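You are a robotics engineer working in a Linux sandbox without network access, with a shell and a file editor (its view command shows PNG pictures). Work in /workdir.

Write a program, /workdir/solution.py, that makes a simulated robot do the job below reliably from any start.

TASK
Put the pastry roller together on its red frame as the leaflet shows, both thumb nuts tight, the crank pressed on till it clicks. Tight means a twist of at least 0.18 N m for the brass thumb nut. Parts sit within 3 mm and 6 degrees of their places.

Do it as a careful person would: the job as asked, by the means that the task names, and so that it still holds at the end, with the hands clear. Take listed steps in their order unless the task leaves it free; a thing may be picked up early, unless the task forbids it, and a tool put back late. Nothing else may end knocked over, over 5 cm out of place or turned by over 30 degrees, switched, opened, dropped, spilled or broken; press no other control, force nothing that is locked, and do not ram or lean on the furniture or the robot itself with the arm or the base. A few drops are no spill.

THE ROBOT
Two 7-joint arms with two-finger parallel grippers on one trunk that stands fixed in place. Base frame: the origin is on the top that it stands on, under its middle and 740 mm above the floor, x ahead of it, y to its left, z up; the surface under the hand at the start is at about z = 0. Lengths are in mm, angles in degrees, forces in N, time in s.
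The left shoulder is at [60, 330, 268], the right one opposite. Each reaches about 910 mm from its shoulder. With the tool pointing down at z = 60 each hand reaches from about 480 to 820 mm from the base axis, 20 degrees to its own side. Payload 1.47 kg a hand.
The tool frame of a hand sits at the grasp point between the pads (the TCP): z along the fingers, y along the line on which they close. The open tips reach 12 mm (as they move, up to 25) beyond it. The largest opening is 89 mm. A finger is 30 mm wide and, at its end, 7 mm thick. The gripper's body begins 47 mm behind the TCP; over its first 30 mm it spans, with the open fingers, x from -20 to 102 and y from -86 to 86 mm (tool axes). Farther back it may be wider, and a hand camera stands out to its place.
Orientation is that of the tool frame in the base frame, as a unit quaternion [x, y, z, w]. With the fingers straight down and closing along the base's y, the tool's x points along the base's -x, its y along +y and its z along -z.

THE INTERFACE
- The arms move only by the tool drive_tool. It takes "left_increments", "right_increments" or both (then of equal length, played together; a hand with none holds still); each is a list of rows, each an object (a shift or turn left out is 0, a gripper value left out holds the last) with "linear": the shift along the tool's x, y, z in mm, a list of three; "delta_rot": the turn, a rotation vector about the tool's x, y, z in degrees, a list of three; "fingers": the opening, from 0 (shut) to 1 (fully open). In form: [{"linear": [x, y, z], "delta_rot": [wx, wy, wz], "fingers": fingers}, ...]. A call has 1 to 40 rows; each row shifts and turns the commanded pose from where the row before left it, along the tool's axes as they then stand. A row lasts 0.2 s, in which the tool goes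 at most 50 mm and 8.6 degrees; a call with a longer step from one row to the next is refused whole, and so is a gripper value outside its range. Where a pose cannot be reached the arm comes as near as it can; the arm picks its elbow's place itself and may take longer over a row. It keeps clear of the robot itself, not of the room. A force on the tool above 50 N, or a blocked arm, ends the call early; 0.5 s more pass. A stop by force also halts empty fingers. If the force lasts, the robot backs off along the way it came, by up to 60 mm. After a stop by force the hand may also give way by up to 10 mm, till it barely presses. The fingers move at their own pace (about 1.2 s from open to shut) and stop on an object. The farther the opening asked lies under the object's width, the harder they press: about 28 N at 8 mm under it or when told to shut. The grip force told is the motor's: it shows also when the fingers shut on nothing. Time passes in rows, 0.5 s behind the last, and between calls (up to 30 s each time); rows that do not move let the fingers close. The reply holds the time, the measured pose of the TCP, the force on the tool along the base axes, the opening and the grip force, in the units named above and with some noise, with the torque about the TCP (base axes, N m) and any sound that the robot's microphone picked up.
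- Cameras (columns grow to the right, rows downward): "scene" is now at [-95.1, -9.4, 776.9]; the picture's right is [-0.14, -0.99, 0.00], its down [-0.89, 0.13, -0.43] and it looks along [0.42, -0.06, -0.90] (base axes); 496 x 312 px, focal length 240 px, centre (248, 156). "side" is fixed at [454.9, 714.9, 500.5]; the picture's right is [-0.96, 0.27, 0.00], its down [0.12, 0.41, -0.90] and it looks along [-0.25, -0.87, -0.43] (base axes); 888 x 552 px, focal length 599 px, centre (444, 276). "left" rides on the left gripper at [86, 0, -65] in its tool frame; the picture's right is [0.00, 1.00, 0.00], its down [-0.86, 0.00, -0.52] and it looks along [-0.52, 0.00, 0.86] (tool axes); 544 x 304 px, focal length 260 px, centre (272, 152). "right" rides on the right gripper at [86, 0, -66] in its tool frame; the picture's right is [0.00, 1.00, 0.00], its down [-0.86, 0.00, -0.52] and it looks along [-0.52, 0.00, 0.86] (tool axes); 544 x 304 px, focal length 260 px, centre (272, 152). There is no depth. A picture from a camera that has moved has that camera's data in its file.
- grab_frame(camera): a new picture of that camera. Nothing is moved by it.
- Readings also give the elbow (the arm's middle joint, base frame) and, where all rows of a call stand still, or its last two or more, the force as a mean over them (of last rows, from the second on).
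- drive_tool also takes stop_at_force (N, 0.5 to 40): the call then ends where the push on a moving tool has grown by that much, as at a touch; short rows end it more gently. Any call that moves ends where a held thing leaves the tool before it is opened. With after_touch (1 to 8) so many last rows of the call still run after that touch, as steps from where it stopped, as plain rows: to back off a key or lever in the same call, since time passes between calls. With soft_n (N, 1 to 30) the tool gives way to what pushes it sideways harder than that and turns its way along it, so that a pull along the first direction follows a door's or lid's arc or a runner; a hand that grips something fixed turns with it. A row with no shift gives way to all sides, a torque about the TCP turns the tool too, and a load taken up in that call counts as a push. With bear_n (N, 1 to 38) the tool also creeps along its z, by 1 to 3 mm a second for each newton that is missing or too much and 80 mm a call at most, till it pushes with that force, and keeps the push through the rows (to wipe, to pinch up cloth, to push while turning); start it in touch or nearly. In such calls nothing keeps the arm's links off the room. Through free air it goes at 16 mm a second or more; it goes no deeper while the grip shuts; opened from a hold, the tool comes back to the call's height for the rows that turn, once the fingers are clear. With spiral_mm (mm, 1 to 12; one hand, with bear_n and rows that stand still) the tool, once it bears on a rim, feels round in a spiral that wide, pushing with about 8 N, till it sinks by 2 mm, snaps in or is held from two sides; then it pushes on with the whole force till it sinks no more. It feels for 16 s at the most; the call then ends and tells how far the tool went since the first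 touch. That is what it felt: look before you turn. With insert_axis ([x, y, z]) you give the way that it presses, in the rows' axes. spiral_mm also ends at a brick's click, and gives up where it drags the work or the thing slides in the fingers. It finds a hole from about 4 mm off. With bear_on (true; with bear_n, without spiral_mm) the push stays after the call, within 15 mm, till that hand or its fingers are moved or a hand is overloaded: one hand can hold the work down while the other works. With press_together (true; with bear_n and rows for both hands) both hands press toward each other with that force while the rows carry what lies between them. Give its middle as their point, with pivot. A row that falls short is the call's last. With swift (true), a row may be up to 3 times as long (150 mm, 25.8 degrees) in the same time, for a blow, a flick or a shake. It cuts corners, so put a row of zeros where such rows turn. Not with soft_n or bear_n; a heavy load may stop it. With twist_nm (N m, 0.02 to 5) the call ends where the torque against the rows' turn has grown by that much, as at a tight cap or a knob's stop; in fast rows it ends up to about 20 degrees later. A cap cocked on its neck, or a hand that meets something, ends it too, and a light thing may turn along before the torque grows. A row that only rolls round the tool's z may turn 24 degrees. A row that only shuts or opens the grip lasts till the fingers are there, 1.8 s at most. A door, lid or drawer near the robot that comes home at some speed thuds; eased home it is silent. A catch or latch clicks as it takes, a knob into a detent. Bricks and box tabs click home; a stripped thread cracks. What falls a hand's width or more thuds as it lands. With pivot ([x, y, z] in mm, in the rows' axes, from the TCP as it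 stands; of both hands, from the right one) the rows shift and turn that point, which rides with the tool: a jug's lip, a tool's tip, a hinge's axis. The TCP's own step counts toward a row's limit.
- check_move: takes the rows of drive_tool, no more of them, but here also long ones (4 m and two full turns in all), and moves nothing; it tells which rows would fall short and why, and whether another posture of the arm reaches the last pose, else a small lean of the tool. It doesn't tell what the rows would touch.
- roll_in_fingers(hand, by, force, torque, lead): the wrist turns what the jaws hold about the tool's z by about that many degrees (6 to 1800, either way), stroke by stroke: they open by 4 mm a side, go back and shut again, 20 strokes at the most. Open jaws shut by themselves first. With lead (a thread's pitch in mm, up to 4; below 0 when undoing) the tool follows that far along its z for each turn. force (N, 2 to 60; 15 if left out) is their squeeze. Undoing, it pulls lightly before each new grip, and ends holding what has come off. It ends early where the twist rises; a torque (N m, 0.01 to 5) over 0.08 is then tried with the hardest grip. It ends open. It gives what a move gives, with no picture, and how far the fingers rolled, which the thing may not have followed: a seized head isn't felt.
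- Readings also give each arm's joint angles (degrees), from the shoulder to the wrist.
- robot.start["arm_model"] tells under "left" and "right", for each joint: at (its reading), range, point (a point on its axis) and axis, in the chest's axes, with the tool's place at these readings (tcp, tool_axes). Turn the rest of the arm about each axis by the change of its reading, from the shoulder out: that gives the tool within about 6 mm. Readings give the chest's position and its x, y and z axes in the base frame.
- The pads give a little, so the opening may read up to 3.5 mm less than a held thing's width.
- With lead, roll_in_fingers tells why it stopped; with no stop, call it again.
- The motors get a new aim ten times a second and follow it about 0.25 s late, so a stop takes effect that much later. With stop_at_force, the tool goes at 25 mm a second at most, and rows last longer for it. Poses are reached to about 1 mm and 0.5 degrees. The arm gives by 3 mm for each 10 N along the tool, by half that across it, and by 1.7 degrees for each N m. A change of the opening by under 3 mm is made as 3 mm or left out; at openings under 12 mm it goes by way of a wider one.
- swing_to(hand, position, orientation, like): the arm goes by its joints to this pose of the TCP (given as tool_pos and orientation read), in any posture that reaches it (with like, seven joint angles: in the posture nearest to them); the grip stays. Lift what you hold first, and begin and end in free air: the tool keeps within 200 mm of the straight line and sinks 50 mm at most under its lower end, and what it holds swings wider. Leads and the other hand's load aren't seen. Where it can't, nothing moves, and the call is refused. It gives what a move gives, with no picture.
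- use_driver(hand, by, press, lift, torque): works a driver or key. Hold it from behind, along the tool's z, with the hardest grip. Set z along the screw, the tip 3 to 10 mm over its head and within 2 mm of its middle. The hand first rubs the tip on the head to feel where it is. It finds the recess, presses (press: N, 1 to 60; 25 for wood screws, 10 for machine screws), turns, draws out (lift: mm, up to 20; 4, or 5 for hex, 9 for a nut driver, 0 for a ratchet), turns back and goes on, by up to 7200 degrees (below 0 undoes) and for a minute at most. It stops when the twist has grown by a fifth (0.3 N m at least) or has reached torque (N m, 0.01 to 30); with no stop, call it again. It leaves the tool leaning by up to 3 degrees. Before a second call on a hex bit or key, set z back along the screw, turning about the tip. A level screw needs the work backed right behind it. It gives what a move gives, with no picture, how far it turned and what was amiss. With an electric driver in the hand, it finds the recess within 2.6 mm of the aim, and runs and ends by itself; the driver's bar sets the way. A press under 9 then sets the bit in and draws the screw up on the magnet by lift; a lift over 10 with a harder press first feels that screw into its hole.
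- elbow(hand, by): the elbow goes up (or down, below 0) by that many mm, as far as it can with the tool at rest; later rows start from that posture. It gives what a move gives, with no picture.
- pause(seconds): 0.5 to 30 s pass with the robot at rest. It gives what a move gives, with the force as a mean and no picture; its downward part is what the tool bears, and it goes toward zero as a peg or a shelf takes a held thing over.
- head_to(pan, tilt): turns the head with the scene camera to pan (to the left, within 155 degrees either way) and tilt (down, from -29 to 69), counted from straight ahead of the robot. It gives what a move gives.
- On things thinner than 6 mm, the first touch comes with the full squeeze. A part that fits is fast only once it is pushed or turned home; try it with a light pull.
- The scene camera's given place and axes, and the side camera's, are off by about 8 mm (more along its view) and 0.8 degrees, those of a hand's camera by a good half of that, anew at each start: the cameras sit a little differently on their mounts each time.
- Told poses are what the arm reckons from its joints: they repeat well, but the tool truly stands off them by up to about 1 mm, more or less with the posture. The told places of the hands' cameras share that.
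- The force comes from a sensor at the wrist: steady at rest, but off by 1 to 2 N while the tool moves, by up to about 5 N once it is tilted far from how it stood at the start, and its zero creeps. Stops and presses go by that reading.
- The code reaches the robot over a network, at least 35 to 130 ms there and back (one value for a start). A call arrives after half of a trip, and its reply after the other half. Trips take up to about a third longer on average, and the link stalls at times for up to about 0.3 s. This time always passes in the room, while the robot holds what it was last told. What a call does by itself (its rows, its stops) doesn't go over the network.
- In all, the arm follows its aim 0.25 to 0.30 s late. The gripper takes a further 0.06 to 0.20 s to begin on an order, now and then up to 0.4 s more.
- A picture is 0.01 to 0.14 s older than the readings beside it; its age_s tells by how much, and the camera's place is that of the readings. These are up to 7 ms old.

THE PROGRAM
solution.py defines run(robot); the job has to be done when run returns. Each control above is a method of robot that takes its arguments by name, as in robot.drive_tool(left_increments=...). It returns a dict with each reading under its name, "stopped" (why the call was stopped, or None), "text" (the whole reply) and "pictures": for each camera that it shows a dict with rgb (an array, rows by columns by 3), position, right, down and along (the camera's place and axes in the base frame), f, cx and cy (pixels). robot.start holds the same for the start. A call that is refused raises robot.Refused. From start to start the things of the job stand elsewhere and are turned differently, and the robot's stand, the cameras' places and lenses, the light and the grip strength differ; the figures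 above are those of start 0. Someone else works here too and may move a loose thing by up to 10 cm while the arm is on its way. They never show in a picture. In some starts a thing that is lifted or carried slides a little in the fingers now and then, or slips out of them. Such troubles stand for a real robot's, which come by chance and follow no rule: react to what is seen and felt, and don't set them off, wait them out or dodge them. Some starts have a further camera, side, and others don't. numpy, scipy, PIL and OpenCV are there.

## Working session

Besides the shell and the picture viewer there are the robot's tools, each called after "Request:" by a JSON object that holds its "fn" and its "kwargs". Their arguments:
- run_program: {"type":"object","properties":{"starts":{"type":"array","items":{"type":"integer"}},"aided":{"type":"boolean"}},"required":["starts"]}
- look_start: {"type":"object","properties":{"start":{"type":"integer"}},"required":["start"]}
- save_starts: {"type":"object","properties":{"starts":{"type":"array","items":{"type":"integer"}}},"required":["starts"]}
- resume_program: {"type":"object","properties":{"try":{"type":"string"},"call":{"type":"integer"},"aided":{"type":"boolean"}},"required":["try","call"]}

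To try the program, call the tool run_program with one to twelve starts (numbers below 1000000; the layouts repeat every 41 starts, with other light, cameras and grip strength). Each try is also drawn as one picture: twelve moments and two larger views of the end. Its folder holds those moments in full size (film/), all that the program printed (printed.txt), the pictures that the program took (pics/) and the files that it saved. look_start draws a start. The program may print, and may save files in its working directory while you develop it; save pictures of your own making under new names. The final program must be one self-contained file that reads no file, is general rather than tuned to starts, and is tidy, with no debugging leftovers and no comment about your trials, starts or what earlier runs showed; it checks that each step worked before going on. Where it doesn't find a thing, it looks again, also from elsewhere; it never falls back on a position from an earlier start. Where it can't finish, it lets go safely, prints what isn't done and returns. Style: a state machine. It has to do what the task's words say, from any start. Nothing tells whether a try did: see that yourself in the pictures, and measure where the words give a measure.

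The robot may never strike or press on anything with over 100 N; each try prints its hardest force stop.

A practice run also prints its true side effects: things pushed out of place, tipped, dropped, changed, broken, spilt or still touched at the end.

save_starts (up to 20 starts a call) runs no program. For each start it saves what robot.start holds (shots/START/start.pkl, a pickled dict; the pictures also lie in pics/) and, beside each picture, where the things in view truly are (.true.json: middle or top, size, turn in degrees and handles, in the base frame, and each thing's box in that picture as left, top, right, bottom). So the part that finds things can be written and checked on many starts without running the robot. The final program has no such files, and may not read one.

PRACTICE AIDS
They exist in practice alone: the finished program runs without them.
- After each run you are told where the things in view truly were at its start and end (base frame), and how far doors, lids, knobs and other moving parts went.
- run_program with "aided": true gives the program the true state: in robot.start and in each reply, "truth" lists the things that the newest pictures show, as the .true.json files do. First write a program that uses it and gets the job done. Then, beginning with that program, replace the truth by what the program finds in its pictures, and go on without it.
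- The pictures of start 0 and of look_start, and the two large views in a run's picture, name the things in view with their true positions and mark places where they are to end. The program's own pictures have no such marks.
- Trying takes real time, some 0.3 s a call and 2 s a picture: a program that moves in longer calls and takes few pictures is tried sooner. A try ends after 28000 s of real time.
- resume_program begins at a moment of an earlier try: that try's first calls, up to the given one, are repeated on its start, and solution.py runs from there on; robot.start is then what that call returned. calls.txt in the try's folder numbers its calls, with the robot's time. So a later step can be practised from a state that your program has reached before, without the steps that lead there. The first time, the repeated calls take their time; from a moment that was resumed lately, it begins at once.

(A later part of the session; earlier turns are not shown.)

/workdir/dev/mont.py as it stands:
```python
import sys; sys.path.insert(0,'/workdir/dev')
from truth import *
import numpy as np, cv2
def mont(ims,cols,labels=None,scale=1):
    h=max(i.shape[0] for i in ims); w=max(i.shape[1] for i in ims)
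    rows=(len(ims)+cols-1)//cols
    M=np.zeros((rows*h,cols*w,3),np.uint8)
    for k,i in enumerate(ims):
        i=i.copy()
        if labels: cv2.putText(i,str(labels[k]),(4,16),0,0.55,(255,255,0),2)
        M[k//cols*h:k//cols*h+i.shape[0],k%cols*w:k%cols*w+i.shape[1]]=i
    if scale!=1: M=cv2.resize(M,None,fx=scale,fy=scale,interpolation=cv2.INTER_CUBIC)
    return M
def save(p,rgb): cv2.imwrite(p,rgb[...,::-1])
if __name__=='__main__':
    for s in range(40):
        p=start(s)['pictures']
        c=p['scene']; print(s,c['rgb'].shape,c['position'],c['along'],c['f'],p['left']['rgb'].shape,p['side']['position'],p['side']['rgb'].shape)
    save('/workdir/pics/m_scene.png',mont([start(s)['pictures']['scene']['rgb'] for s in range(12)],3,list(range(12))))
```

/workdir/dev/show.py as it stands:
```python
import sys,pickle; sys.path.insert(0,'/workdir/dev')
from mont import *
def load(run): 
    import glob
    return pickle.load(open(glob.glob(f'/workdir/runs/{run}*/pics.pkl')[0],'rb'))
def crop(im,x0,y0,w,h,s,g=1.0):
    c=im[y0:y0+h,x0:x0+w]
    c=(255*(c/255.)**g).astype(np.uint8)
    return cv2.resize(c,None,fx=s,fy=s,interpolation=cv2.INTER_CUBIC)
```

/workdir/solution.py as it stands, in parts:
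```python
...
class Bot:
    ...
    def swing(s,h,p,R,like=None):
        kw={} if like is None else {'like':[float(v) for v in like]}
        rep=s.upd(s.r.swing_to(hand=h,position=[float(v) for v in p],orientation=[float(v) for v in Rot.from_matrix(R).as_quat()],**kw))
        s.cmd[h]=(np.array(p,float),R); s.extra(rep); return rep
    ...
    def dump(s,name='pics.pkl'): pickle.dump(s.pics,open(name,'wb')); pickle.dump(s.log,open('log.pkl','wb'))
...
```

View /workdir/pics/a.png

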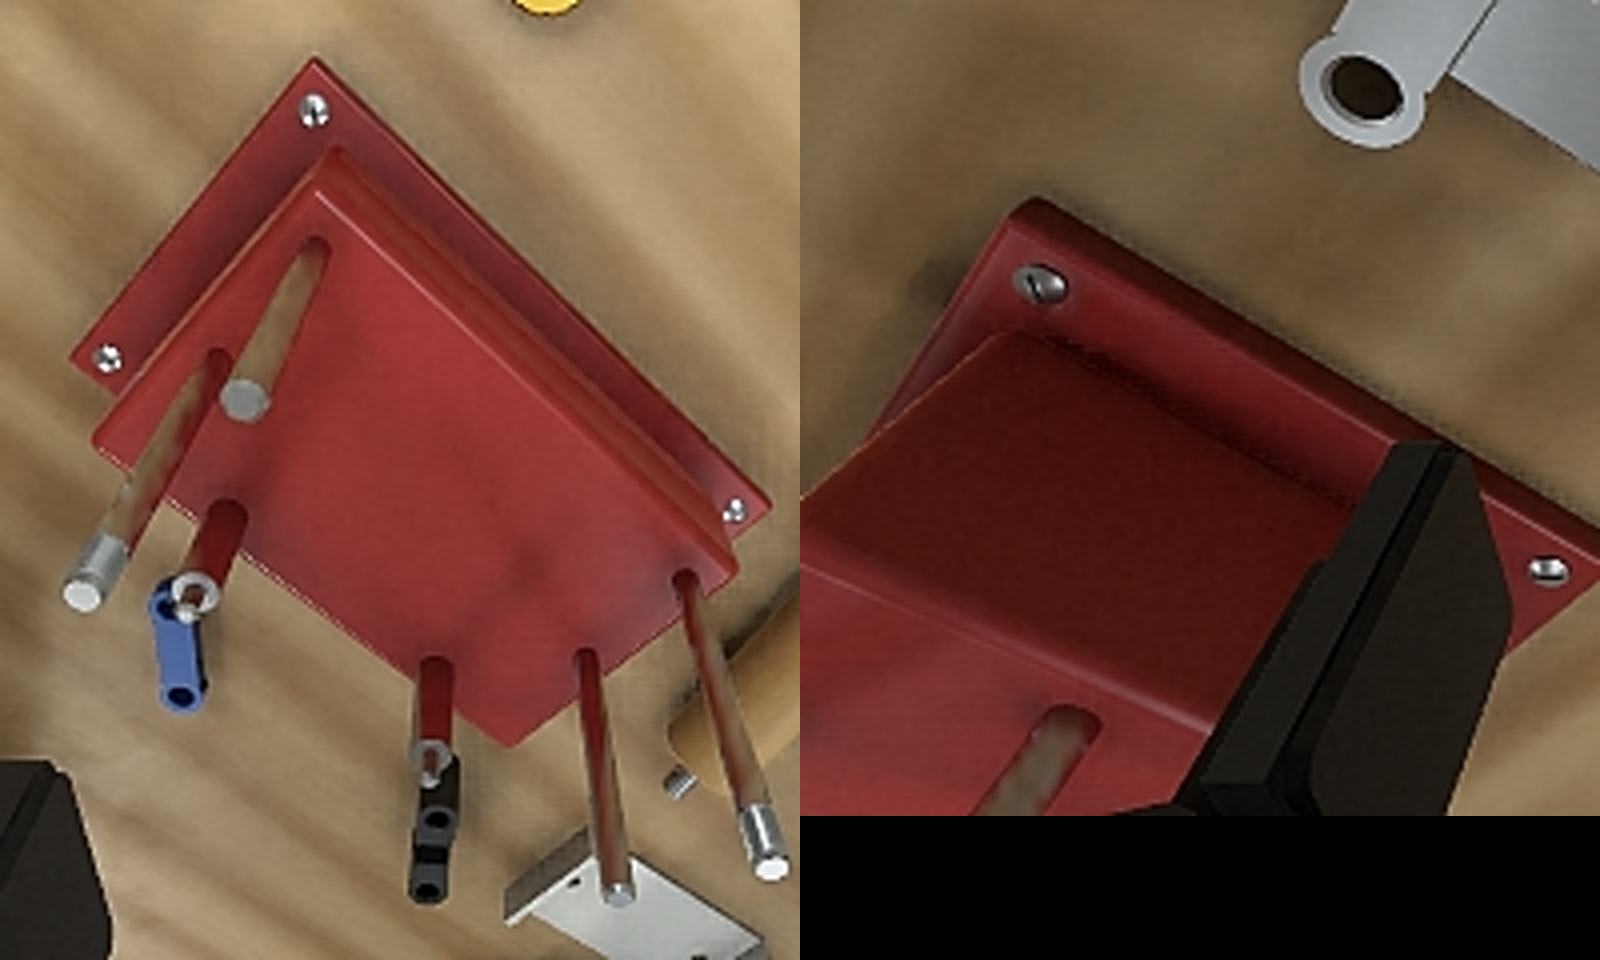

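```bash
mkdir -p /workdir/src && cd /workdir && cat > src/00_head.py <<'E'
"""Assembles the pastry roller on its red frame, step by step as its leaflet shows.

Lengths are in mm, angles in degrees and forces in N.  A pose is a 4 x 4 matrix.
"""
import itertools
import math

import cv2
import numpy as np
from scipy.spatial.transform import Rotation

E
cat > src/10_pose.py <<'E'

# ---------------------------------------------------------------- poses

X, Y, Z = np.eye(3)


def pose(position=(0, 0, 0), turn=None):
    matrix = np.eye(4)
    matrix[:3, 3] = position
    if turn is not None:
        matrix[:3, :3] = turn
    return matrix


def shift(x=0.0, y=0.0, z=0.0):
    return pose((x, y, z))


def spin(vector):
    """The pose that turns by a rotation vector."""
    return pose(turn=cv2.Rodrigues(np.radians(np.asarray(vector, float)))[0])


def nudge(six):
    """The pose with the given three shifts and rotation vector."""
    return shift(*six[:3]) @ spin(six[3:])


def flat(x, y, z, yaw):
    return shift(x, y, z) @ spin(Z * yaw)


def inverse(matrix):
    return pose(-matrix[:3, :3].T @ matrix[:3, 3], matrix[:3, :3].T)


def carry(matrix, points):
    return np.asarray(points, float) @ matrix[:3, :3].T + matrix[:3, 3]


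def turn_of(matrix):
    return Rotation.from_matrix(matrix[:3, :3]).as_rotvec(degrees=True)


def yaw_of(matrix):
    return math.degrees(math.atan2(matrix[1, 0], matrix[0, 0]))


def norm(vectors):
    return np.sqrt(np.sum(np.square(vectors), axis=-1))


def unit(vectors):
    return vectors / np.maximum(norm(vectors), 1e-9)[..., None]


def wrap(angle):
    return (angle + 180.0) % 360.0 - 180.0

E
cat > src/20_solids.py <<'E'

# ---------------------------------------------------------------- solids
#
# Every solid tells its edges as seen from an eye (points, tangents, the way out of the solid
# or zero at an inner edge, and which of them face the eye), whether it hides points from
# that eye, and how far points are from it.

SKIN = 0.35


def along(length, step):
    count = max(1, round(length / step))
    return (np.arange(count) + 0.5) / count


def circle(centre, axis, radius, step):
    first = unit(np.cross(axis, X if abs(axis[0]) < 0.9 else Y))
    second = np.cross(axis, first)
    angle = 2 * np.pi * along(max(2 * np.pi * radius, 10 * step), step)[:, None]
    out = np.cos(angle) * first + np.sin(angle) * second
    return centre + radius * out, np.cross(axis, out), out


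class Box:
    def __init__(self, xs, ys, zs, rounded=0.0):
        self.low, self.high = np.array([xs, ys, zs], float).T
        self.rounded = rounded
        self.sampled = {}

    def sample(self, step):
        axes, rows = np.eye(3), []
        middle, half = (self.low + self.high) / 2, (self.high - self.low) / 2
        for k, one, two in itertools.product(range(3), (-1, 1), (-1, 1)):
            first, second = one * axes[k - 1], two * axes[k - 2]
            for t in along(2 * half[k], step):
                point = middle + half * (first + second + (2 * t - 1) * axes[k])
                rows.append((point, axes[k], first, second))
        return np.array(rows).transpose(1, 0, 2)

    def edges(self, eye, step):
        if step not in self.sampled:
            self.sampled[step] = self.sample(step)
        points, tangents, first, second = self.sampled[step]
        ray = eye - points
        sees_first, sees_second = np.sum(ray * first, 1) > 0, np.sum(ray * second, 1) > 0
        outline = sees_first != sees_second
        out = unit(np.cross(tangents, ray))
        out *= (np.sign(np.sum(out * (first + second), 1)) * outline)[:, None]
        if self.rounded:
            return points + self.rounded * (out - first - second), tangents, out, outline
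        return points, tangents, out, sees_first | sees_second

    def hides(self, points, eye):
        ray = eye - points + 1e-9
        one, two = (self.low + SKIN - points) / ray, (self.high - SKIN - points) / ray
        enter, leave = np.minimum(one, two).max(1), np.maximum(one, two).min(1)
        return (leave > np.maximum(enter, 0)) & (enter < 1)

    def distance(self, points):
        beyond = np.maximum(self.low - points, points - self.high)
        return norm(np.maximum(beyond, 0)) + np.minimum(beyond.max(-1), 0)

    def hull(self):
        return np.array(list(itertools.product(*zip(self.low, self.high))))


class Rod:
    def __init__(self, start, end, radius):
        self.start, self.end, self.radius = np.array(start, float), np.array(end, float), radius
        self.length = norm(self.end - self.start)
        self.axis = (self.end - self.start) / self.length

    def edges(self, eye, step):
        pieces = []
        for centre, face in ((self.start, -self.axis), (self.end, self.axis)):
            points, tangents, radial = circle(centre, self.axis, self.radius, step)
            ray = eye - points
            sees_face, sees_side = ray @ face > 0, np.sum(ray * radial, 1) > 0
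            out = unit(np.cross(tangents, ray))
            out *= (np.sign(np.sum(out * (radial + face), 1)) * (sees_face != sees_side))[:, None]
            pieces.append((points, tangents, out, sees_face | sees_side))
        toward = eye - self.start
        toward = toward - (toward @ self.axis) * self.axis
        cosine = min(1.0, self.radius / max(norm(toward), 1e-9))
        line = self.start + along(self.length, step)[:, None] * (self.end - self.start)
        ones = np.ones((len(line), 1))
        for side in (-1, 1):
            out = cosine * unit(toward) + side * math.sqrt(1 - cosine ** 2) * np.cross(self.axis, unit(toward))
            pieces.append((line + self.radius * out, ones * self.axis, ones * out, ones[:, 0] * cosine < 1))
        return [np.concatenate(column) for column in zip(*pieces)]

    def hides(self, points, eye):
        offset, ray = points - self.start, eye - points
        height, climb = offset @ self.axis, ray @ self.axis + 1e-9
        offset, ray = offset - height[:, None] * self.axis, ray - climb[:, None] * self.axis
        a, b = np.sum(ray * ray, 1) + 1e-12, np.sum(offset * ray, 1)
        spread = b * b - a * (np.sum(offset * offset, 1) - (self.radius - SKIN) ** 2)
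        root = np.sqrt(np.maximum(spread, 0))
        one, two = (SKIN - height) / climb, (self.length - SKIN - height) / climb
        enter = np.maximum((-b - root) / a, np.minimum(one, two))
        leave = np.minimum((-b + root) / a, np.maximum(one, two))
        return (spread > 0) & (leave > np.maximum(enter, 0)) & (enter < 1)

    def distance(self, points):
        offset = points - self.start
        height = offset @ self.axis
        beyond = np.stack([norm(offset - height[..., None] * self.axis) - self.radius,
                           np.maximum(-height, height - self.length)], -1)
        return norm(np.maximum(beyond, 0)) + np.minimum(beyond.max(-1), 0)

    def hull(self):
        return np.concatenate([circle(centre, self.axis, self.radius, self.radius / 2.5)[0]
                               for centre in (self.start, self.end)])


class Bore:
    """The rim of a hole in a face that looks along the axis."""

    def __init__(self, centre, axis, radius):
        self.centre, self.axis, self.radius = np.array(centre, float), np.array(axis, float), radius

    def edges(self, eye, step):
        points, tangents, _ = circle(self.centre, self.axis, self.radius, step * 0.7)
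        return points, tangents, 0 * points, unit(eye - points) @ self.axis > 0.2


def upright(x, y, zs, radius):
    return Rod((x, y, zs[0]), (x, y, zs[1]), radius)


def lying(x, ys, z, radius):
    return Rod((x, ys[0], z), (x, ys[1], z), radius)


class Shape:
    """A rigid thing made of solids."""

    def __init__(self, solids, bores=()):
        self.solids, self.bores = list(solids), list(bores)
        self.hull = np.concatenate([solid.hull() for solid in self.solids])

    def hides(self, points, eye):
        return np.any([solid.hides(points, eye) for solid in self.solids], 0)

    def distance(self, points):
        return np.min([solid.distance(points) for solid in self.solids], 0)

    def edges(self, eye, step):
        """Points, tangents and outward directions of all edges, and which of them show."""
        pieces = [piece.edges(eye, step) for piece in self.solids + self.bores]
        points, tangents, out, shows = [np.concatenate(column) for column in zip(*pieces)]
        owner = np.concatenate([np.full(len(piece[0]), k) for k, piece in enumerate(pieces)])
        shows &= ~self.hides(points, eye)
        for k, solid in enumerate(self.solids):
            shows &= (owner == k) | (owner >= len(self.solids)) | (solid.distance(points) > SKIN)
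        beside = points + out
        out[self.hides(beside + 300 * unit(beside - eye), eye)] = 0
        return points, tangents, out, shows

E
cat > dev/build.py <<'E'
import glob,sys
def source(upto='99'):
    return ''.join(open(f).read() for f in sorted(glob.glob('/workdir/src/*.py')) if f.split('/')[-1][:2]<=upto)
if __name__=='__main__':
    s=source(sys.argv[1] if len(sys.argv)>1 else '99')
    for f in sys.argv[2:]: s+='\n'+open(f).read()
    open('/workdir/solution.py','w').write(s.rstrip()+'\n')
    compile(s,'solution.py','exec')
E
cat > dev/geo.py <<'E'
import sys; sys.path.insert(0,'/workdir/dev')
from show import *
import build
exec(build.source('29'))
np.set_printoptions(precision=2,suppress=True,linewidth=170)
from scipy.optimize import least_squares
from scipy.ndimage import map_coordinates
class V:
    def __init__(s,pic,hand):
        s.rgb=pic['rgb']; s.hand=hand
        R=np.array([pic['right'],pic['down'],pic['along']]).T; u,_,vt=np.linalg.svd(R)
        s.told=pose(pic['position'],u@vt); s.f=pic['f']; s.c=np.array([pic['cx']-.5,pic['cy']-.5])
        im=s.rgb.astype(np.float32)
        s.im=np.sqrt(im+6)
    def cam(s,m): return s.told@nudge(m)
    def proj(s,P,m,k=0,fs=0):
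        q=carry(inverse(s.cam(m)),P); u=q[:,:2]/q[:,2:]
        return u*(1+fs+k*np.sum(u*u,1)[:,None])*s.f+s.c
def measure(v,uv,n,K,chroma=2.0):
    off=np.arange(-K-1,K+1.01,0.5); t=np.c_[-n[:,1],n[:,0]]
    prof=0
    for a in (-1,0,1):
        g=(uv[:,None]+off[None,:,None]*n[:,None]+a*t[:,None]).astype(np.float32)
        prof=prof+cv2.remap(v.im,g[...,0],g[...,1],cv2.INTER_LINEAR,borderMode=cv2.BORDER_REPLICATE)/3
    d=prof[:,2:]-prof[:,:-2]; o=off[1:-1]
    l=d.mean(2,keepdims=True); m=np.sqrt(l[...,0]**2+chroma**2*np.mean((d-l)**2,2))
    m=m.astype(float)
    pk=(m[:,1:-1]>=m[:,2:])&(m[:,1:-1]>m[:,:-2]); sc=pk*m[:,1:-1]*np.exp(-.5*(o[1:-1]/(K*0.6))**2)
    j=sc.argmax(1)+1; i=np.arange(len(j)); a,b,c=m[i,j-1],m[i,j],m[i,j+1]
    return o[j]+0.5*0.5*(a-c)/np.minimum(a-2*b+c,-1e-6),np.where(sc.max(1)>0,b,0)
def fingermask(v,uv):
    return ((uv[:,1]>200)&(((uv[:,0]>55)&(uv[:,0]<190))|((uv[:,0]>350)&(uv[:,0]<480))))
def fit(views,par,free,models,Ks=(8,5,3,2,1.5,1.5),step=3,verbose=True,outline_only=False):
    """models(par)->list of (shape,pose,viewfilter); par dict"""
    def mount(p,h): return np.array([p[h+str(i)] for i in range(6)])
    def pts(p):
        out=[]
        for sh,T,vs in models(p):
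            for v in views:
                if vs is not None and v.tag not in vs: continue
                m=mount(p,v.hand); eye=carry(inverse(T),v.cam(m)[:3,3])
                P,t,o,s=sh.edges(eye,step); 
                if outline_only: s&=norm(o)>0
                P=carry(T,P); t=t@T[:3,:3].T
                uv=v.proj(P,m,p['k'],p['fs']); d=unit(v.proj(P+0.1*t,m,p['k'],p['fs'])-uv)
                s&=(uv[:,0]>3)&(uv[:,0]<540)&(uv[:,1]>3)&(uv[:,1]<300)&~fingermask(v,uv)
                out.append((v,uv,np.c_[-d[:,1],d[:,0]],s))
        return out
    for K in Ks:
        base=pts(par); r=[];w=[]
        for v,uv,n,s in base:
            if s.any():
                d,m=measure(v,uv[s],n[s],K); r.append(d); w.append(np.clip((m-0.15)/0.6,0,1))
        r=np.concatenate(r); w=np.concatenate(w); J=[]
        for f in free:
            e=1e-4 if f in('k','fs') else 1e-3
            q=dict(par); q[f]+=e; pp=pts(q)
            if any(len(a[1])!=len(b[1]) for a,b in zip(pp,base)):
                e=-e; q[f]+=2*e; pp=pts(q)
            J.append(np.clip(np.concatenate([np.sum((a[1]-b[1])*b[2],1)[b[3]] for a,b in zip(pp,base)])/e,-1e3,1e3))
            if f not in('k','fs'): J[-1][np.abs(J[-1])>30]=0
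        J=np.array(J).T; x=np.zeros(len(free))
        for it in range(15):
            res=r-J@x; ww=w/(1+(res/(K*0.25))**2)
            H=J.T@(J*ww[:,None])+0.02*np.eye(len(free)); x=np.linalg.solve(H,J.T@(ww*r))
        for f,d in zip(free,x): par[f]+=d
    if verbose:
        print('n',len(r),'med abs',np.median(np.abs(res[w>0.5])).round(3))
        print(' '.join(f'{f}={par[f]:.{4 if f in ("k","fs") else 2}f}' for f in free))
    return pts(par)
def overlay(res,scale=3,pad=12,size=None):
    ims=[]
    for v,uv,n,s in res:
        if s.sum()<5: continue
        lo=np.maximum(uv[s].min(0)-pad,0).astype(int); hi=(uv[s].max(0)+pad).astype(int)
        sc=scale if size is None else size/max(hi-lo)
        im=cv2.resize(v.rgb[lo[1]:hi[1],lo[0]:hi[0]],None,fx=sc,fy=sc,interpolation=cv2.INTER_CUBIC)
        for p in uv[s]: cv2.circle(im,tuple(np.round(((p-lo+.5)*sc-.5)*16).astype(int)),16,(0,255,0),-1,cv2.LINE_AA,4)
        ims.append(im)
    return ims
def views_of(*runs):
    out=[]
    for r in runs:
        for tag,c,p,rd in load(r):
            v=V(p,c); v.tag=tag; v.rd=rd; out.append(v)
    return out
E
cat > dev/g1.py <<'E'
from geo import *
vs=[v for v in views_of('007') if v.tag[0]=='L' or v.tag in('R0_20_300','R0_-10_300')]+[v for v in views_of('006') if v.tag.startswith('frame') or v.tag in('roll_end','bridge_obl2','bridge_obl','away')]
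par=dict(k=0,fs=0,x=283,y=-62,yaw=0,fa=-63,fb=58,fy=98,ft=6,ba=-51,bb=46,by=84,h=50,r=2,px=0,py=70,pd=20,s1=143,s2=160,pr=4,qx=-45,qy=40,q1=85,q2=93,qr=6,qr2=3,z=0)
for h in('left','right'):
    for i in range(6): par[h+str(i)]=0.
def body(p): return [Box((p['fa'],p['fb']),(-p['fy'],p['fy']),(0,p['ft']),0.5),Box((p['ba'],p['bb']),(-p['by'],p['by']),(p['ft']-3,p['h']),p['r'])]
def m1(p): return [(Shape(body(p)),flat(p['x'],p['y'],p['z'],p['yaw']),None)]
M=[h+str(i) for h in('left',) for i in range(6)]
L=[v for v in vs if v.hand=='left']
res=fit(L,par,['x','y','yaw']+M,m1,Ks=(14,10,8),outline_only=True,step=6)
res=fit(L,par,['x','y','yaw','fa','fy','ba','bb','by','h']+M,m1,Ks=(8,5,3,2,2),outline_only=True,step=6)
save('/workdir/pics/a.png',mont(overlay(res,size=400)[:12],4))
pickle.dump(par,open('/workdir/dev/par.pkl','wb'))
E
cd dev && time python3 g1.py
```

```text
n 1368 med abs 0.747
x=276.69 y=-58.90 yaw=-0.26 left0=2.93 left1=-3.33 left2=-12.03 left3=0.18 left4=-0.17 left5=0.74
n 1364 med abs 0.177
x=275.97 y=-59.65 yaw=-0.06 fa=-61.66 fy=99.86 ba=-51.98 bb=46.75 by=81.24 h=54.70 left0=2.55 left1=-4.87 left2=-11.89 left3=-0.09 left4=-0.17 left5=0.65
real	0m2.332s
user	0m2.244s
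sys	0m0.173s
```

View /workdir/pics/a.png

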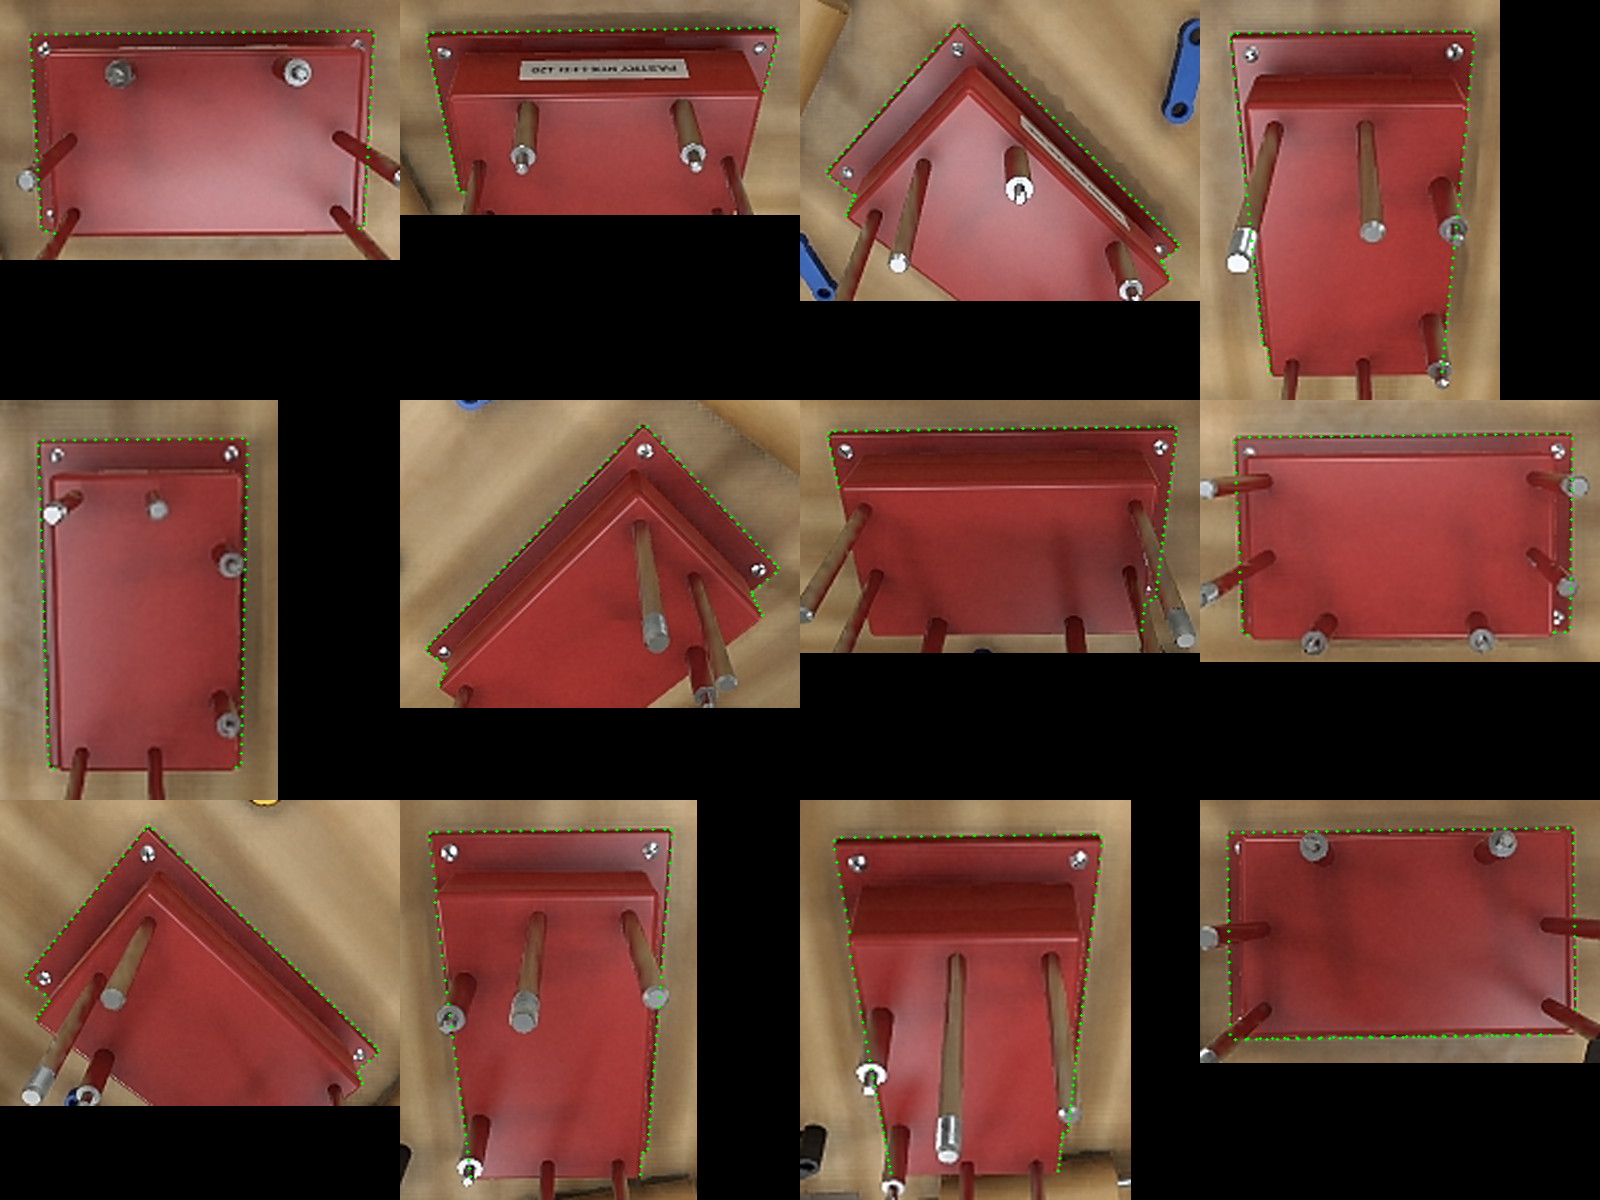

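```bash
cd /workdir && python3 - <<'E'
s=open('src/20_solids.py').read()
s=s.replace("""        ray = eye - points + 1e-9
        one, two = (self.low + SKIN - points) / ray, (self.high - SKIN - points) / ray
""","""        ray, skin = eye - points + 1e-9, SKIN + 0.3 * self.rounded
        one, two = (self.low + skin - points) / ray, (self.high - skin - points) / ray
""")
open('src/20_solids.py','w').write(s)
E
cat >> dev/g1.py <<'E'
res=fit(L,par,['x','y','yaw','fa','fy','ba','bb','by','h']+M,m1,Ks=(5,3,2,2),outline_only=True,step=6)
res=fit(L,par,['x','y','yaw','fa','fy','ba','bb','by','h','k','fs','z']+M,m1,Ks=(3,2,2),outline_only=True,step=6)
par.update(px=8,py=68,pd=20,qx=-42)
def posts(p):
    o=[]
    for sx in(-1,1):
        for sy in(-1,1): o.append(upright(p['px']+sx*p['pd'],sy*p['py'],(p['h']-3,p['s2'] if sx*sy<0 else p['s1']),p['pr']))
    for sy in(-1,1): o+=[upright(p['qx'],sy*p['qy'],(p['h']-3,p['q1']),p['qr']),upright(p['qx'],sy*p['qy'],(p['q1']-3,p['q2']),p['qr2'])]
    return o
def m2(p): return [(Shape(body(p)+posts(p)),flat(p['x'],p['y'],p['z'],p['yaw']),None)]
res=fit(L,par,['px','py','pd','qx','qy'],m2,Ks=(8,6,4),step=4)
save('/workdir/pics/a.png',mont(overlay(res,size=500)[1:10:2]+overlay(res,size=500)[12:13],3))
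pickle.dump(par,open('/workdir/dev/par.pkl','wb'))
E
cd dev && time python3 g1.py
```

```text
n 2002 med abs 0.95
x=276.65 y=-59.38 yaw=-0.28 left0=4.76 left1=-6.81 left2=-10.73 left3=-0.32 left4=-0.44 left5=0.68
n 1956 med abs 0.182
x=275.96 y=-59.68 yaw=-0.07 fa=-61.61 fy=99.81 ba=-52.20 bb=46.49 by=81.45 h=53.26 left0=2.66 left1=-4.60 left2=-11.76 left3=-0.04 left4=-0.19 left5=0.65
n 1956 med abs 0.181
x=275.95 y=-59.68 yaw=-0.07 fa=-61.61 fy=99.81 ba=-52.17 bb=46.49 by=81.44 h=53.27 left0=2.63 left1=-4.59 left2=-11.75 left3=-0.04 left4=-0.18 left5=0.65
n 1955 med abs 0.167
x=275.91 y=-59.66 yaw=-0.07 fa=-61.49 fy=99.74 ba=-52.11 bb=46.57 by=81.40 h=53.06 k=0.0001 fs=0.0031 z=0.83 left0=2.71 left1=-3.89 left2=-13.05 left3=0.02 left4=-0.20 left5=0.64
n 8212 med abs 0.314
px=13.39 py=70.12 pd=20.06 qx=-42.81 qy=40.13
real	0m5.967s
user	0m6.065s
sys	0m0.112s
```

View /workdir/pics/a.png

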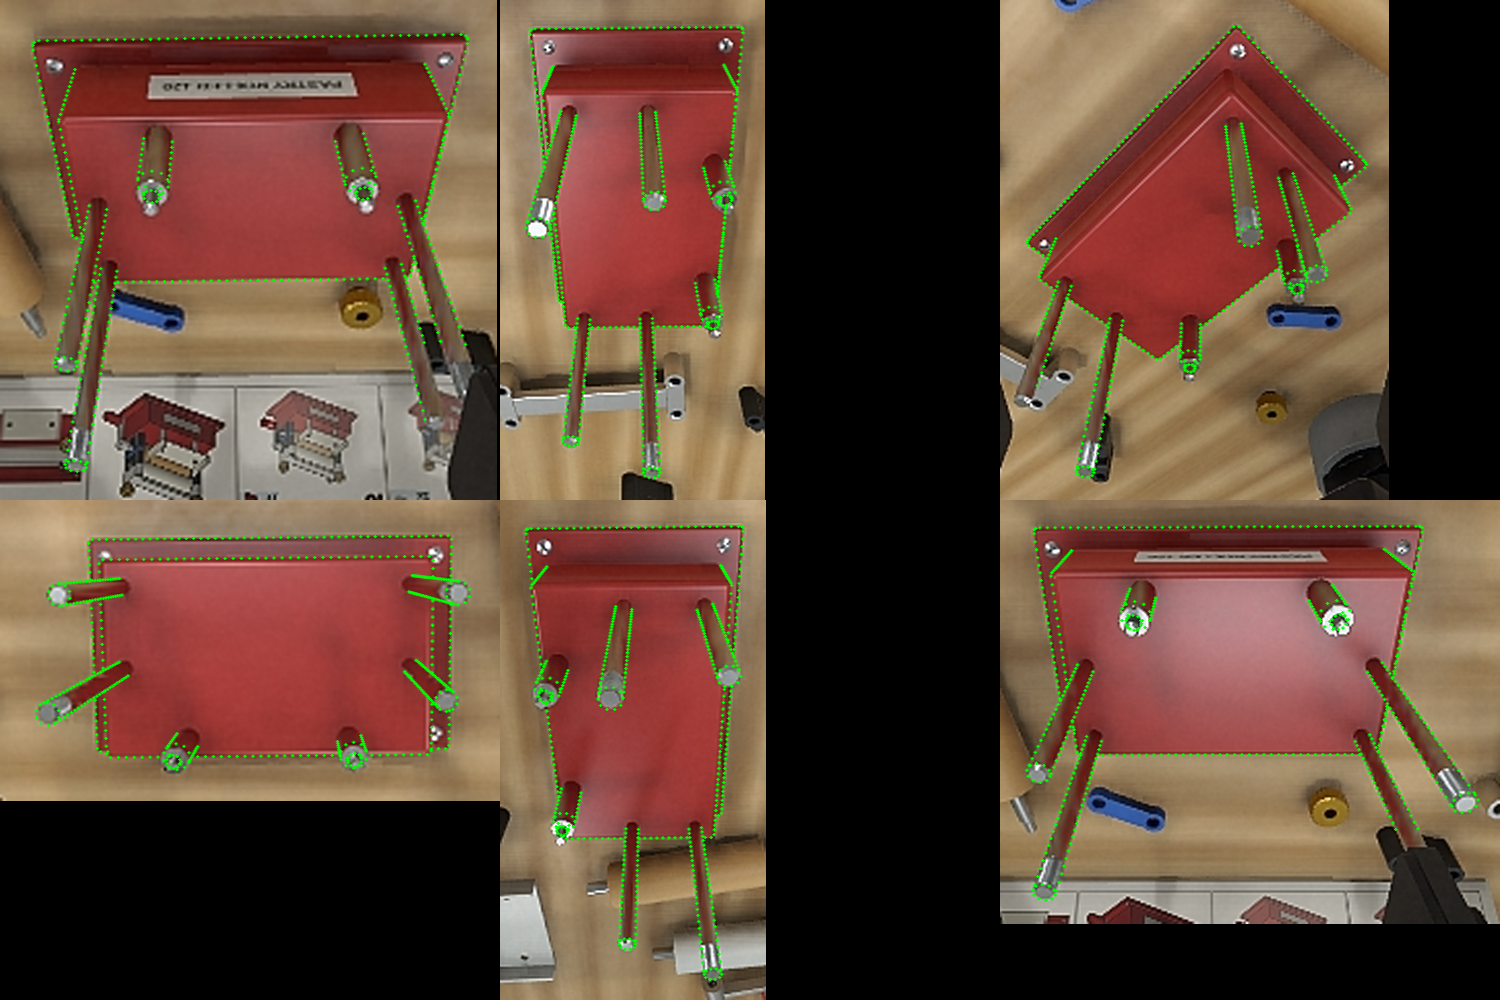

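```bash
cd /workdir && cat > dev/g2.py <<'E'
from geo import *
A=views_of('006'); B=views_of('007')
vs=[v for v in B if v.tag[0] in 'Lw' or v.tag in('R0_20_300','R0_-10_300')]+A
par=pickle.load(open('/workdir/dev/par.pkl','rb'))
par.update(k=0,fs=0,z=0,x=289.3,fa=-75,fb=45,ba=-65.5,bb=33,h=53,qx=-56,q1=85,q2=97,py=70,pd=20,qy=40,ch=1.2)
def body(p): return [Box((p['fa'],p['fb']),(-p['fy'],p['fy']),(0,p['ft']),0.5),Box((p['ba'],p['bb']),(-p['by'],p['by']),(p['ft']-3,p['h']),p['r'])]
def pin(x,y,a,b,r,c): return [upright(x,y,(a,b-c),r),upright(x,y,(b-c-1,b),r-c)]
def posts(p):
    o=[]
    for sx in(-1,1):
        for sy in(-1,1): o+=pin(sx*p['pd'],sy*p['py'],p['h']-3,p['s2'] if sx*sy<0 else p['s1'],p['pr'],1.2)
    for sy in(-1,1): o+=[upright(p['qx'],sy*p['qy'],(p['h']-3,p['q1']),p['qr'])]+pin(p['qx'],sy*p['qy'],p['q1']-3,p['q2'],p['qr2'],1)
    return o
FV=[v.tag for v in vs if v.tag[0] in 'LRf' or v.tag in('roll_end','bridge_obl2','bridge_obl','away','bridge_top','chute','rollers','spacer')]
def m2(p): return [(Shape(body(p)+posts(p)),flat(p['x'],p['y'],p['z'],p['yaw']),FV)]
def m1(p): return [(Shape(body(p)),flat(p['x'],p['y'],p['z'],p['yaw']),FV)]
ML=['left'+str(i) for i in range(6)];MR=['right'+str(i) for i in range(6)]
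R=[v for v in vs if v.hand=='right']
fit([v for v in vs if v.hand=='left'],par,['x','y','yaw']+ML,m1,Ks=(4,3,2),step=6,outline_only=True)
fit(R,par,MR,m1,Ks=(14,10,8,5,3),step=6,outline_only=True)
res=fit(vs,par,'x y yaw z fa fb fy ft ba bb by h s1 s2 pr qx qy q1 q2 qr qr2 pd py'.split()+ML+MR,m2,Ks=(4,3,2,1.5),step=4)
pickle.dump(par,open('/workdir/dev/par2.pkl','wb'))
E
cat > dev/g3.py <<'E'
from geo import *
A=views_of('006'); B=views_of('007')
vs=[v for v in B if v.tag[0] in 'Lw' or v.tag in('R0_20_300','R0_-10_300')]+A
par=pickle.load(open('/workdir/dev/par2.pkl','rb'))
ims=[]
def go(name,shape,init,x,y,z,yaw,tags,Ks=(4,3,2,1.5,1.5),fixed={}):
    p=dict(par); p.update(init); p.update(fixed); p.update(X=x,Y=y,YAW=yaw,Zz=z)
    m=lambda q:[(shape(q),flat(q['X'],q['Y'],q['Zz'],q['YAW']),tags)]
    print(name)
    fit(vs,p,['X','Y','YAW'],m,Ks=(6,4),verbose=False,step=2)
    res=fit(vs,p,['X','Y','YAW']+list(init),m,Ks=Ks,step=2)
    ims.extend(overlay(res,size=390)[:4]); ims.extend([np.zeros((9,9,3),np.uint8)]*(-len(ims)%4))
def link(p,y=0,z0=0): return [upright(s*20,y,(z0,p['H']),p['R']) for s in(-1,1)]
def bores(p,y=0): return [Bore((s*20,y,p['H']),Z,p['b']) for s in(-1,1)]
def block(p): return Shape(link(p)+[Box((-20,20),(-p['w'],p['w']),(0,p['nz'])),Box((-20,-p['n']),(-p['w'],p['w']),(0,p['H'])),Box((p['n'],20),(-p['w'],p['w']),(0,p['H']))],bores(p))
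go('block',block,dict(H=30,R=7.5,w=6,n=5.5,nz=18,b=4.5),434,80,0,73,['block','bridge_top','nut','bridge_obl','bridge_obl2'])
go('block',block,dict(H=30,R=7.5,w=6,n=5.5,nz=18,b=4.5),266,285,0,153,['w88.8','w50','w0','away'])
def spacer(p): return Shape(link(p)+[Box((-20,20),(-p['w'],p['w']),(0,p['H']))],bores(p))
go('spacer',spacer,dict(H=9,R=7.5,w=6,b=4.5),401,-126,0,245,['spacer','roll_end','L135_0_280','frame_top','rollers'])
def bridge(p): return Shape(sum([link(p,y)+[Box((-20,20),(y-p['w'],y+p['w']),(0,p['H']))] for y in(-70,70)],[])+[Box((-p['bw'],p['bw']),(-70,70),(p['z0'],p['z1']))],bores(p,-70)+bores(p,70))
go('bridge',bridge,dict(H=24,R=7.5,w=6,b=4.5,bw=10,z0=16,z1=23.5),314,134,0,94,['bridge_obl2','bridge_obl','w50','frame_top','block','bridge_top','L135_0_280','L90_0_280'])
save('/workdir/pics/a.png',mont(ims,4)); ims.clear()
def nut(p): return Shape([upright(0,0,(0,p['z0']+1),p['r0']),upright(0,0,(p['z0'],p['H']),p['R'])],[Bore((0,0,p['H']),Z,p['b'])])
go('nut',nut,dict(H=18,R=13,z0=6,b=4),394,12,0,0,['nut','block','spacer','roll_end','bridge_obl2'],fixed=dict(r0=8))
def roller(p): return Shape([lying(0,(-p['L'],p['L']),0,p['R']),lying(0,(-p['sa'],p['sb']),0,p['sr'])])
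go('white',roller,dict(L=60,R=17.5,sa=81,sb=81,sr=4.5),362,-294,17.5,98,['rollers','roll_end2','cranktop','chute','crank105','frame_top'])
def drive(p): return Shape([lying(0,(-p['L'],p['L']),0,p['R']),lying(0,(-p['sa'],p['sb']),0,p['sr']),lying(0,(-p['se'],-p['sa']+1),0,p['er'])])
go('drive',drive,dict(L=60,R=17.5,sa=92,sb=79,sr=4.5,se=102,er=3.2),309,-209,17.5,101,['rollers','roll_end','spacer','chute','roll_end2','L90_0_280','frame_top'])
def chute(p): return Shape([Box((-p['W'],p['W']),(-p['L'],p['L']),(0,p['t']))]+[Box((-p['W'],p['W']),ys,(0,p['H'])) for ys in((-p['L'],-p['L']+p['wt']),(p['L']-p['wt'],p['L']))],[Bore((p['hx'],s*p['hy'],p['t']),Z,p['b']) for s in(-1,1)])
go('chute',chute,dict(W=27,L=56,t=4,H=18,wt=3,hy=40,b=3.5,hx=0),161,-287,0,3,['chute','roll_end2','rollers','frame_top','frame_-45'])
save('/workdir/pics/b.png',mont(ims,4)); ims.clear()
def crank(p): return Shape([lying(0,(-p['hl'],0),0,p['R']),Box((0,p['al']),(-p['a1'],-p['a0']),(-p['aw'],p['aw'])),lying(p['arm'],(-p['g1'],-p['a1']+1),0,p['gr']),lying(p['arm'],(-p['g2'],-p['g1']+1),0,p['gr2'])],[Bore((0,0,0),Y,p['b'])])
go('crank',crank,dict(hl=19,R=10,al=58,a0=14,a1=19,aw=7,arm=52,g1=51,g2=56,gr=10,gr2=7,b=3.5),339,-359,10,15,['crank0','cranktop','crank105','crank-75','chute','roll_end'],Ks=(6,4,3,2,1.5))
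save('/workdir/pics/c.png',mont(ims,4))
E
cd dev && time python3 g2.py && time python3 g3.py
```

```text
n 1980 med abs 0.23
x=289.18 y=-59.68 yaw=-0.11 left0=2.71 left1=-3.75 left2=-11.64 left3=0.12 left4=-0.20 left5=0.68
n 304 med abs 0.291
right0=4.29 right1=-1.99 right2=-2.70 right3=-0.39 right4=0.01 right5=0.33
n 10668 med abs 0.229
x=289.28 y=-59.69 yaw=-0.08 z=0.87 fa=-74.78 fb=44.60 fy=99.72 ft=6.39 ba=-65.54 bb=33.22 by=81.42 h=53.26 s1=144.87 s2=160.93 pr=3.86 qx=-56.10 qy=39.99 q1=91.75 q2=98.13 qr=5.86 qr2=3.11 pd=20.01 py=70.05 left0=2.76 left1=-3.76 left2=-12.33 left3=0.02 left4=-0.20 left5=0.65 right0=4.52 right1=-0.85 right2=-3.73 right3=-0.33 right4=-0.06 right5=0.28
block
n 582 med abs 0.218
X=433.74 Y=80.11 YAW=73.68 H=29.54 R=7.90 w=6.94 n=5.45 nz=19.12 b=4.22
block
n 404 med abs 0.124
X=265.26 Y=285.52 YAW=152.87 H=29.33 R=7.88 w=6.97 n=5.64 nz=18.84 b=4.39
spacer
n 591 med abs 0.159
X=400.38 Y=-125.61 YAW=245.14 H=8.41 R=7.96 w=7.02 b=4.43
bridge
n 2659 med abs 0.214
X=313.70 Y=134.64 YAW=94.14 H=23.60 R=7.98 w=6.92 b=4.33 bw=10.58 z0=15.77 z1=23.48
nut
n 413 med abs 0.27
X=393.28 Y=11.98 YAW=0.02 H=17.03 R=12.76 z0=6.93 b=3.76
white
n 949 med abs 0.306
X=360.81 Y=-295.47 YAW=97.85 L=60.32 R=18.09 sa=80.38 sb=80.87 sr=3.67
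drive
real	0m37.283s
user	0m37.788s
sys	0m0.128s
Traceback (most recent call last):
  File "/workdir/dev/g3.py", line 28, in <module>
    go('drive',drive,dict(L=60,R=17.5,sa=92,sb=79,sr=4.5,se=102,er=3.2),309,-209,17.5,101,['rollers','roll_end','spacer','chute','roll_end2','L90_0_280','frame_top'])
    ~~^^^^^^^^^^^^^^^^^^^^^^^^^^^^^^^^^^^^^^^^^^^^^^^^^^^^^^^^^^^^^^^^^^^^^^^^^^^^^^^^^^^^^^^^^^^^^^^^^^^^^^^^^^^^^^^^^^^^^^^^^^^^^^^^^^^^^^^^^^^^^^^^^^^^^^^^^^^^^^^^
  File "/workdir/dev/g3.py", line 11, in go
    res=fit(vs,p,['X','Y','YAW']+list(init),m,Ks=Ks,step=2)
  File "/workdir/dev/geo.py", line 60, in fit
    J.append(np.clip(np.concatenate([np.sum((a[1]-b[1])*b[2],1)[b[3]] for a,b in zip(pp,base)])/e,-1e3,1e3))
                                             ~~~~^~~~~
ValueError: operands could not be broadcast together with shapes (460,2) (462,2) 

real	0m5.261s
user	0m5.352s
sys	0m0.088s
```

```bash
cd /workdir/dev && sed -i 's/dict(L=60,R=17.5,sa=92,sb=79,sr=4.5,se=102,er=3.2)/dict(L=60.1,R=17.55,sa=92.13,sb=79.21,sr=4.4,se=102.3,er=3.2)/' g3.py && sed -i 's/dict(W=27,L=56,t=4,H=18,wt=3,hy=40,b=3.5,hx=0)/dict(W=27.1,L=56.13,t=4.1,H=18.2,wt=3.3,hy=40,b=3.5,hx=0)/; s/dict(hl=19,R=10,al=58,a0=14,a1=19,aw=7,arm=52,g1=51,g2=56,gr=10,gr2=7,b=3.5)/dict(hl=19.2,R=10,al=58.1,a0=14.3,a1=19.1,aw=7.1,arm=52,g1=51.4,g2=56.1,gr=10,gr2=7,b=3.5)/' g3.py && python3 g3.py | tail -9
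```

```text
drive
n 1100 med abs 0.387
X=309.27 Y=-208.93 YAW=101.25 L=60.41 R=18.50 sa=89.73 sb=80.66 sr=4.40 se=100.02 er=3.03
chute
n 1450 med abs 0.36
X=159.60 Y=-287.45 YAW=3.05 W=26.84 L=56.34 t=4.32 H=16.49 wt=3.72 hy=40.01 b=3.44 hx=-0.03
crank
n 1101 med abs 0.364
X=336.92 Y=-359.20 YAW=14.95 hl=18.21 R=9.53 al=58.41 a0=12.21 a1=18.08 aw=4.81 arm=52.56 g1=52.14 g2=55.52 gr=9.48 gr2=7.56 b=3.60
```

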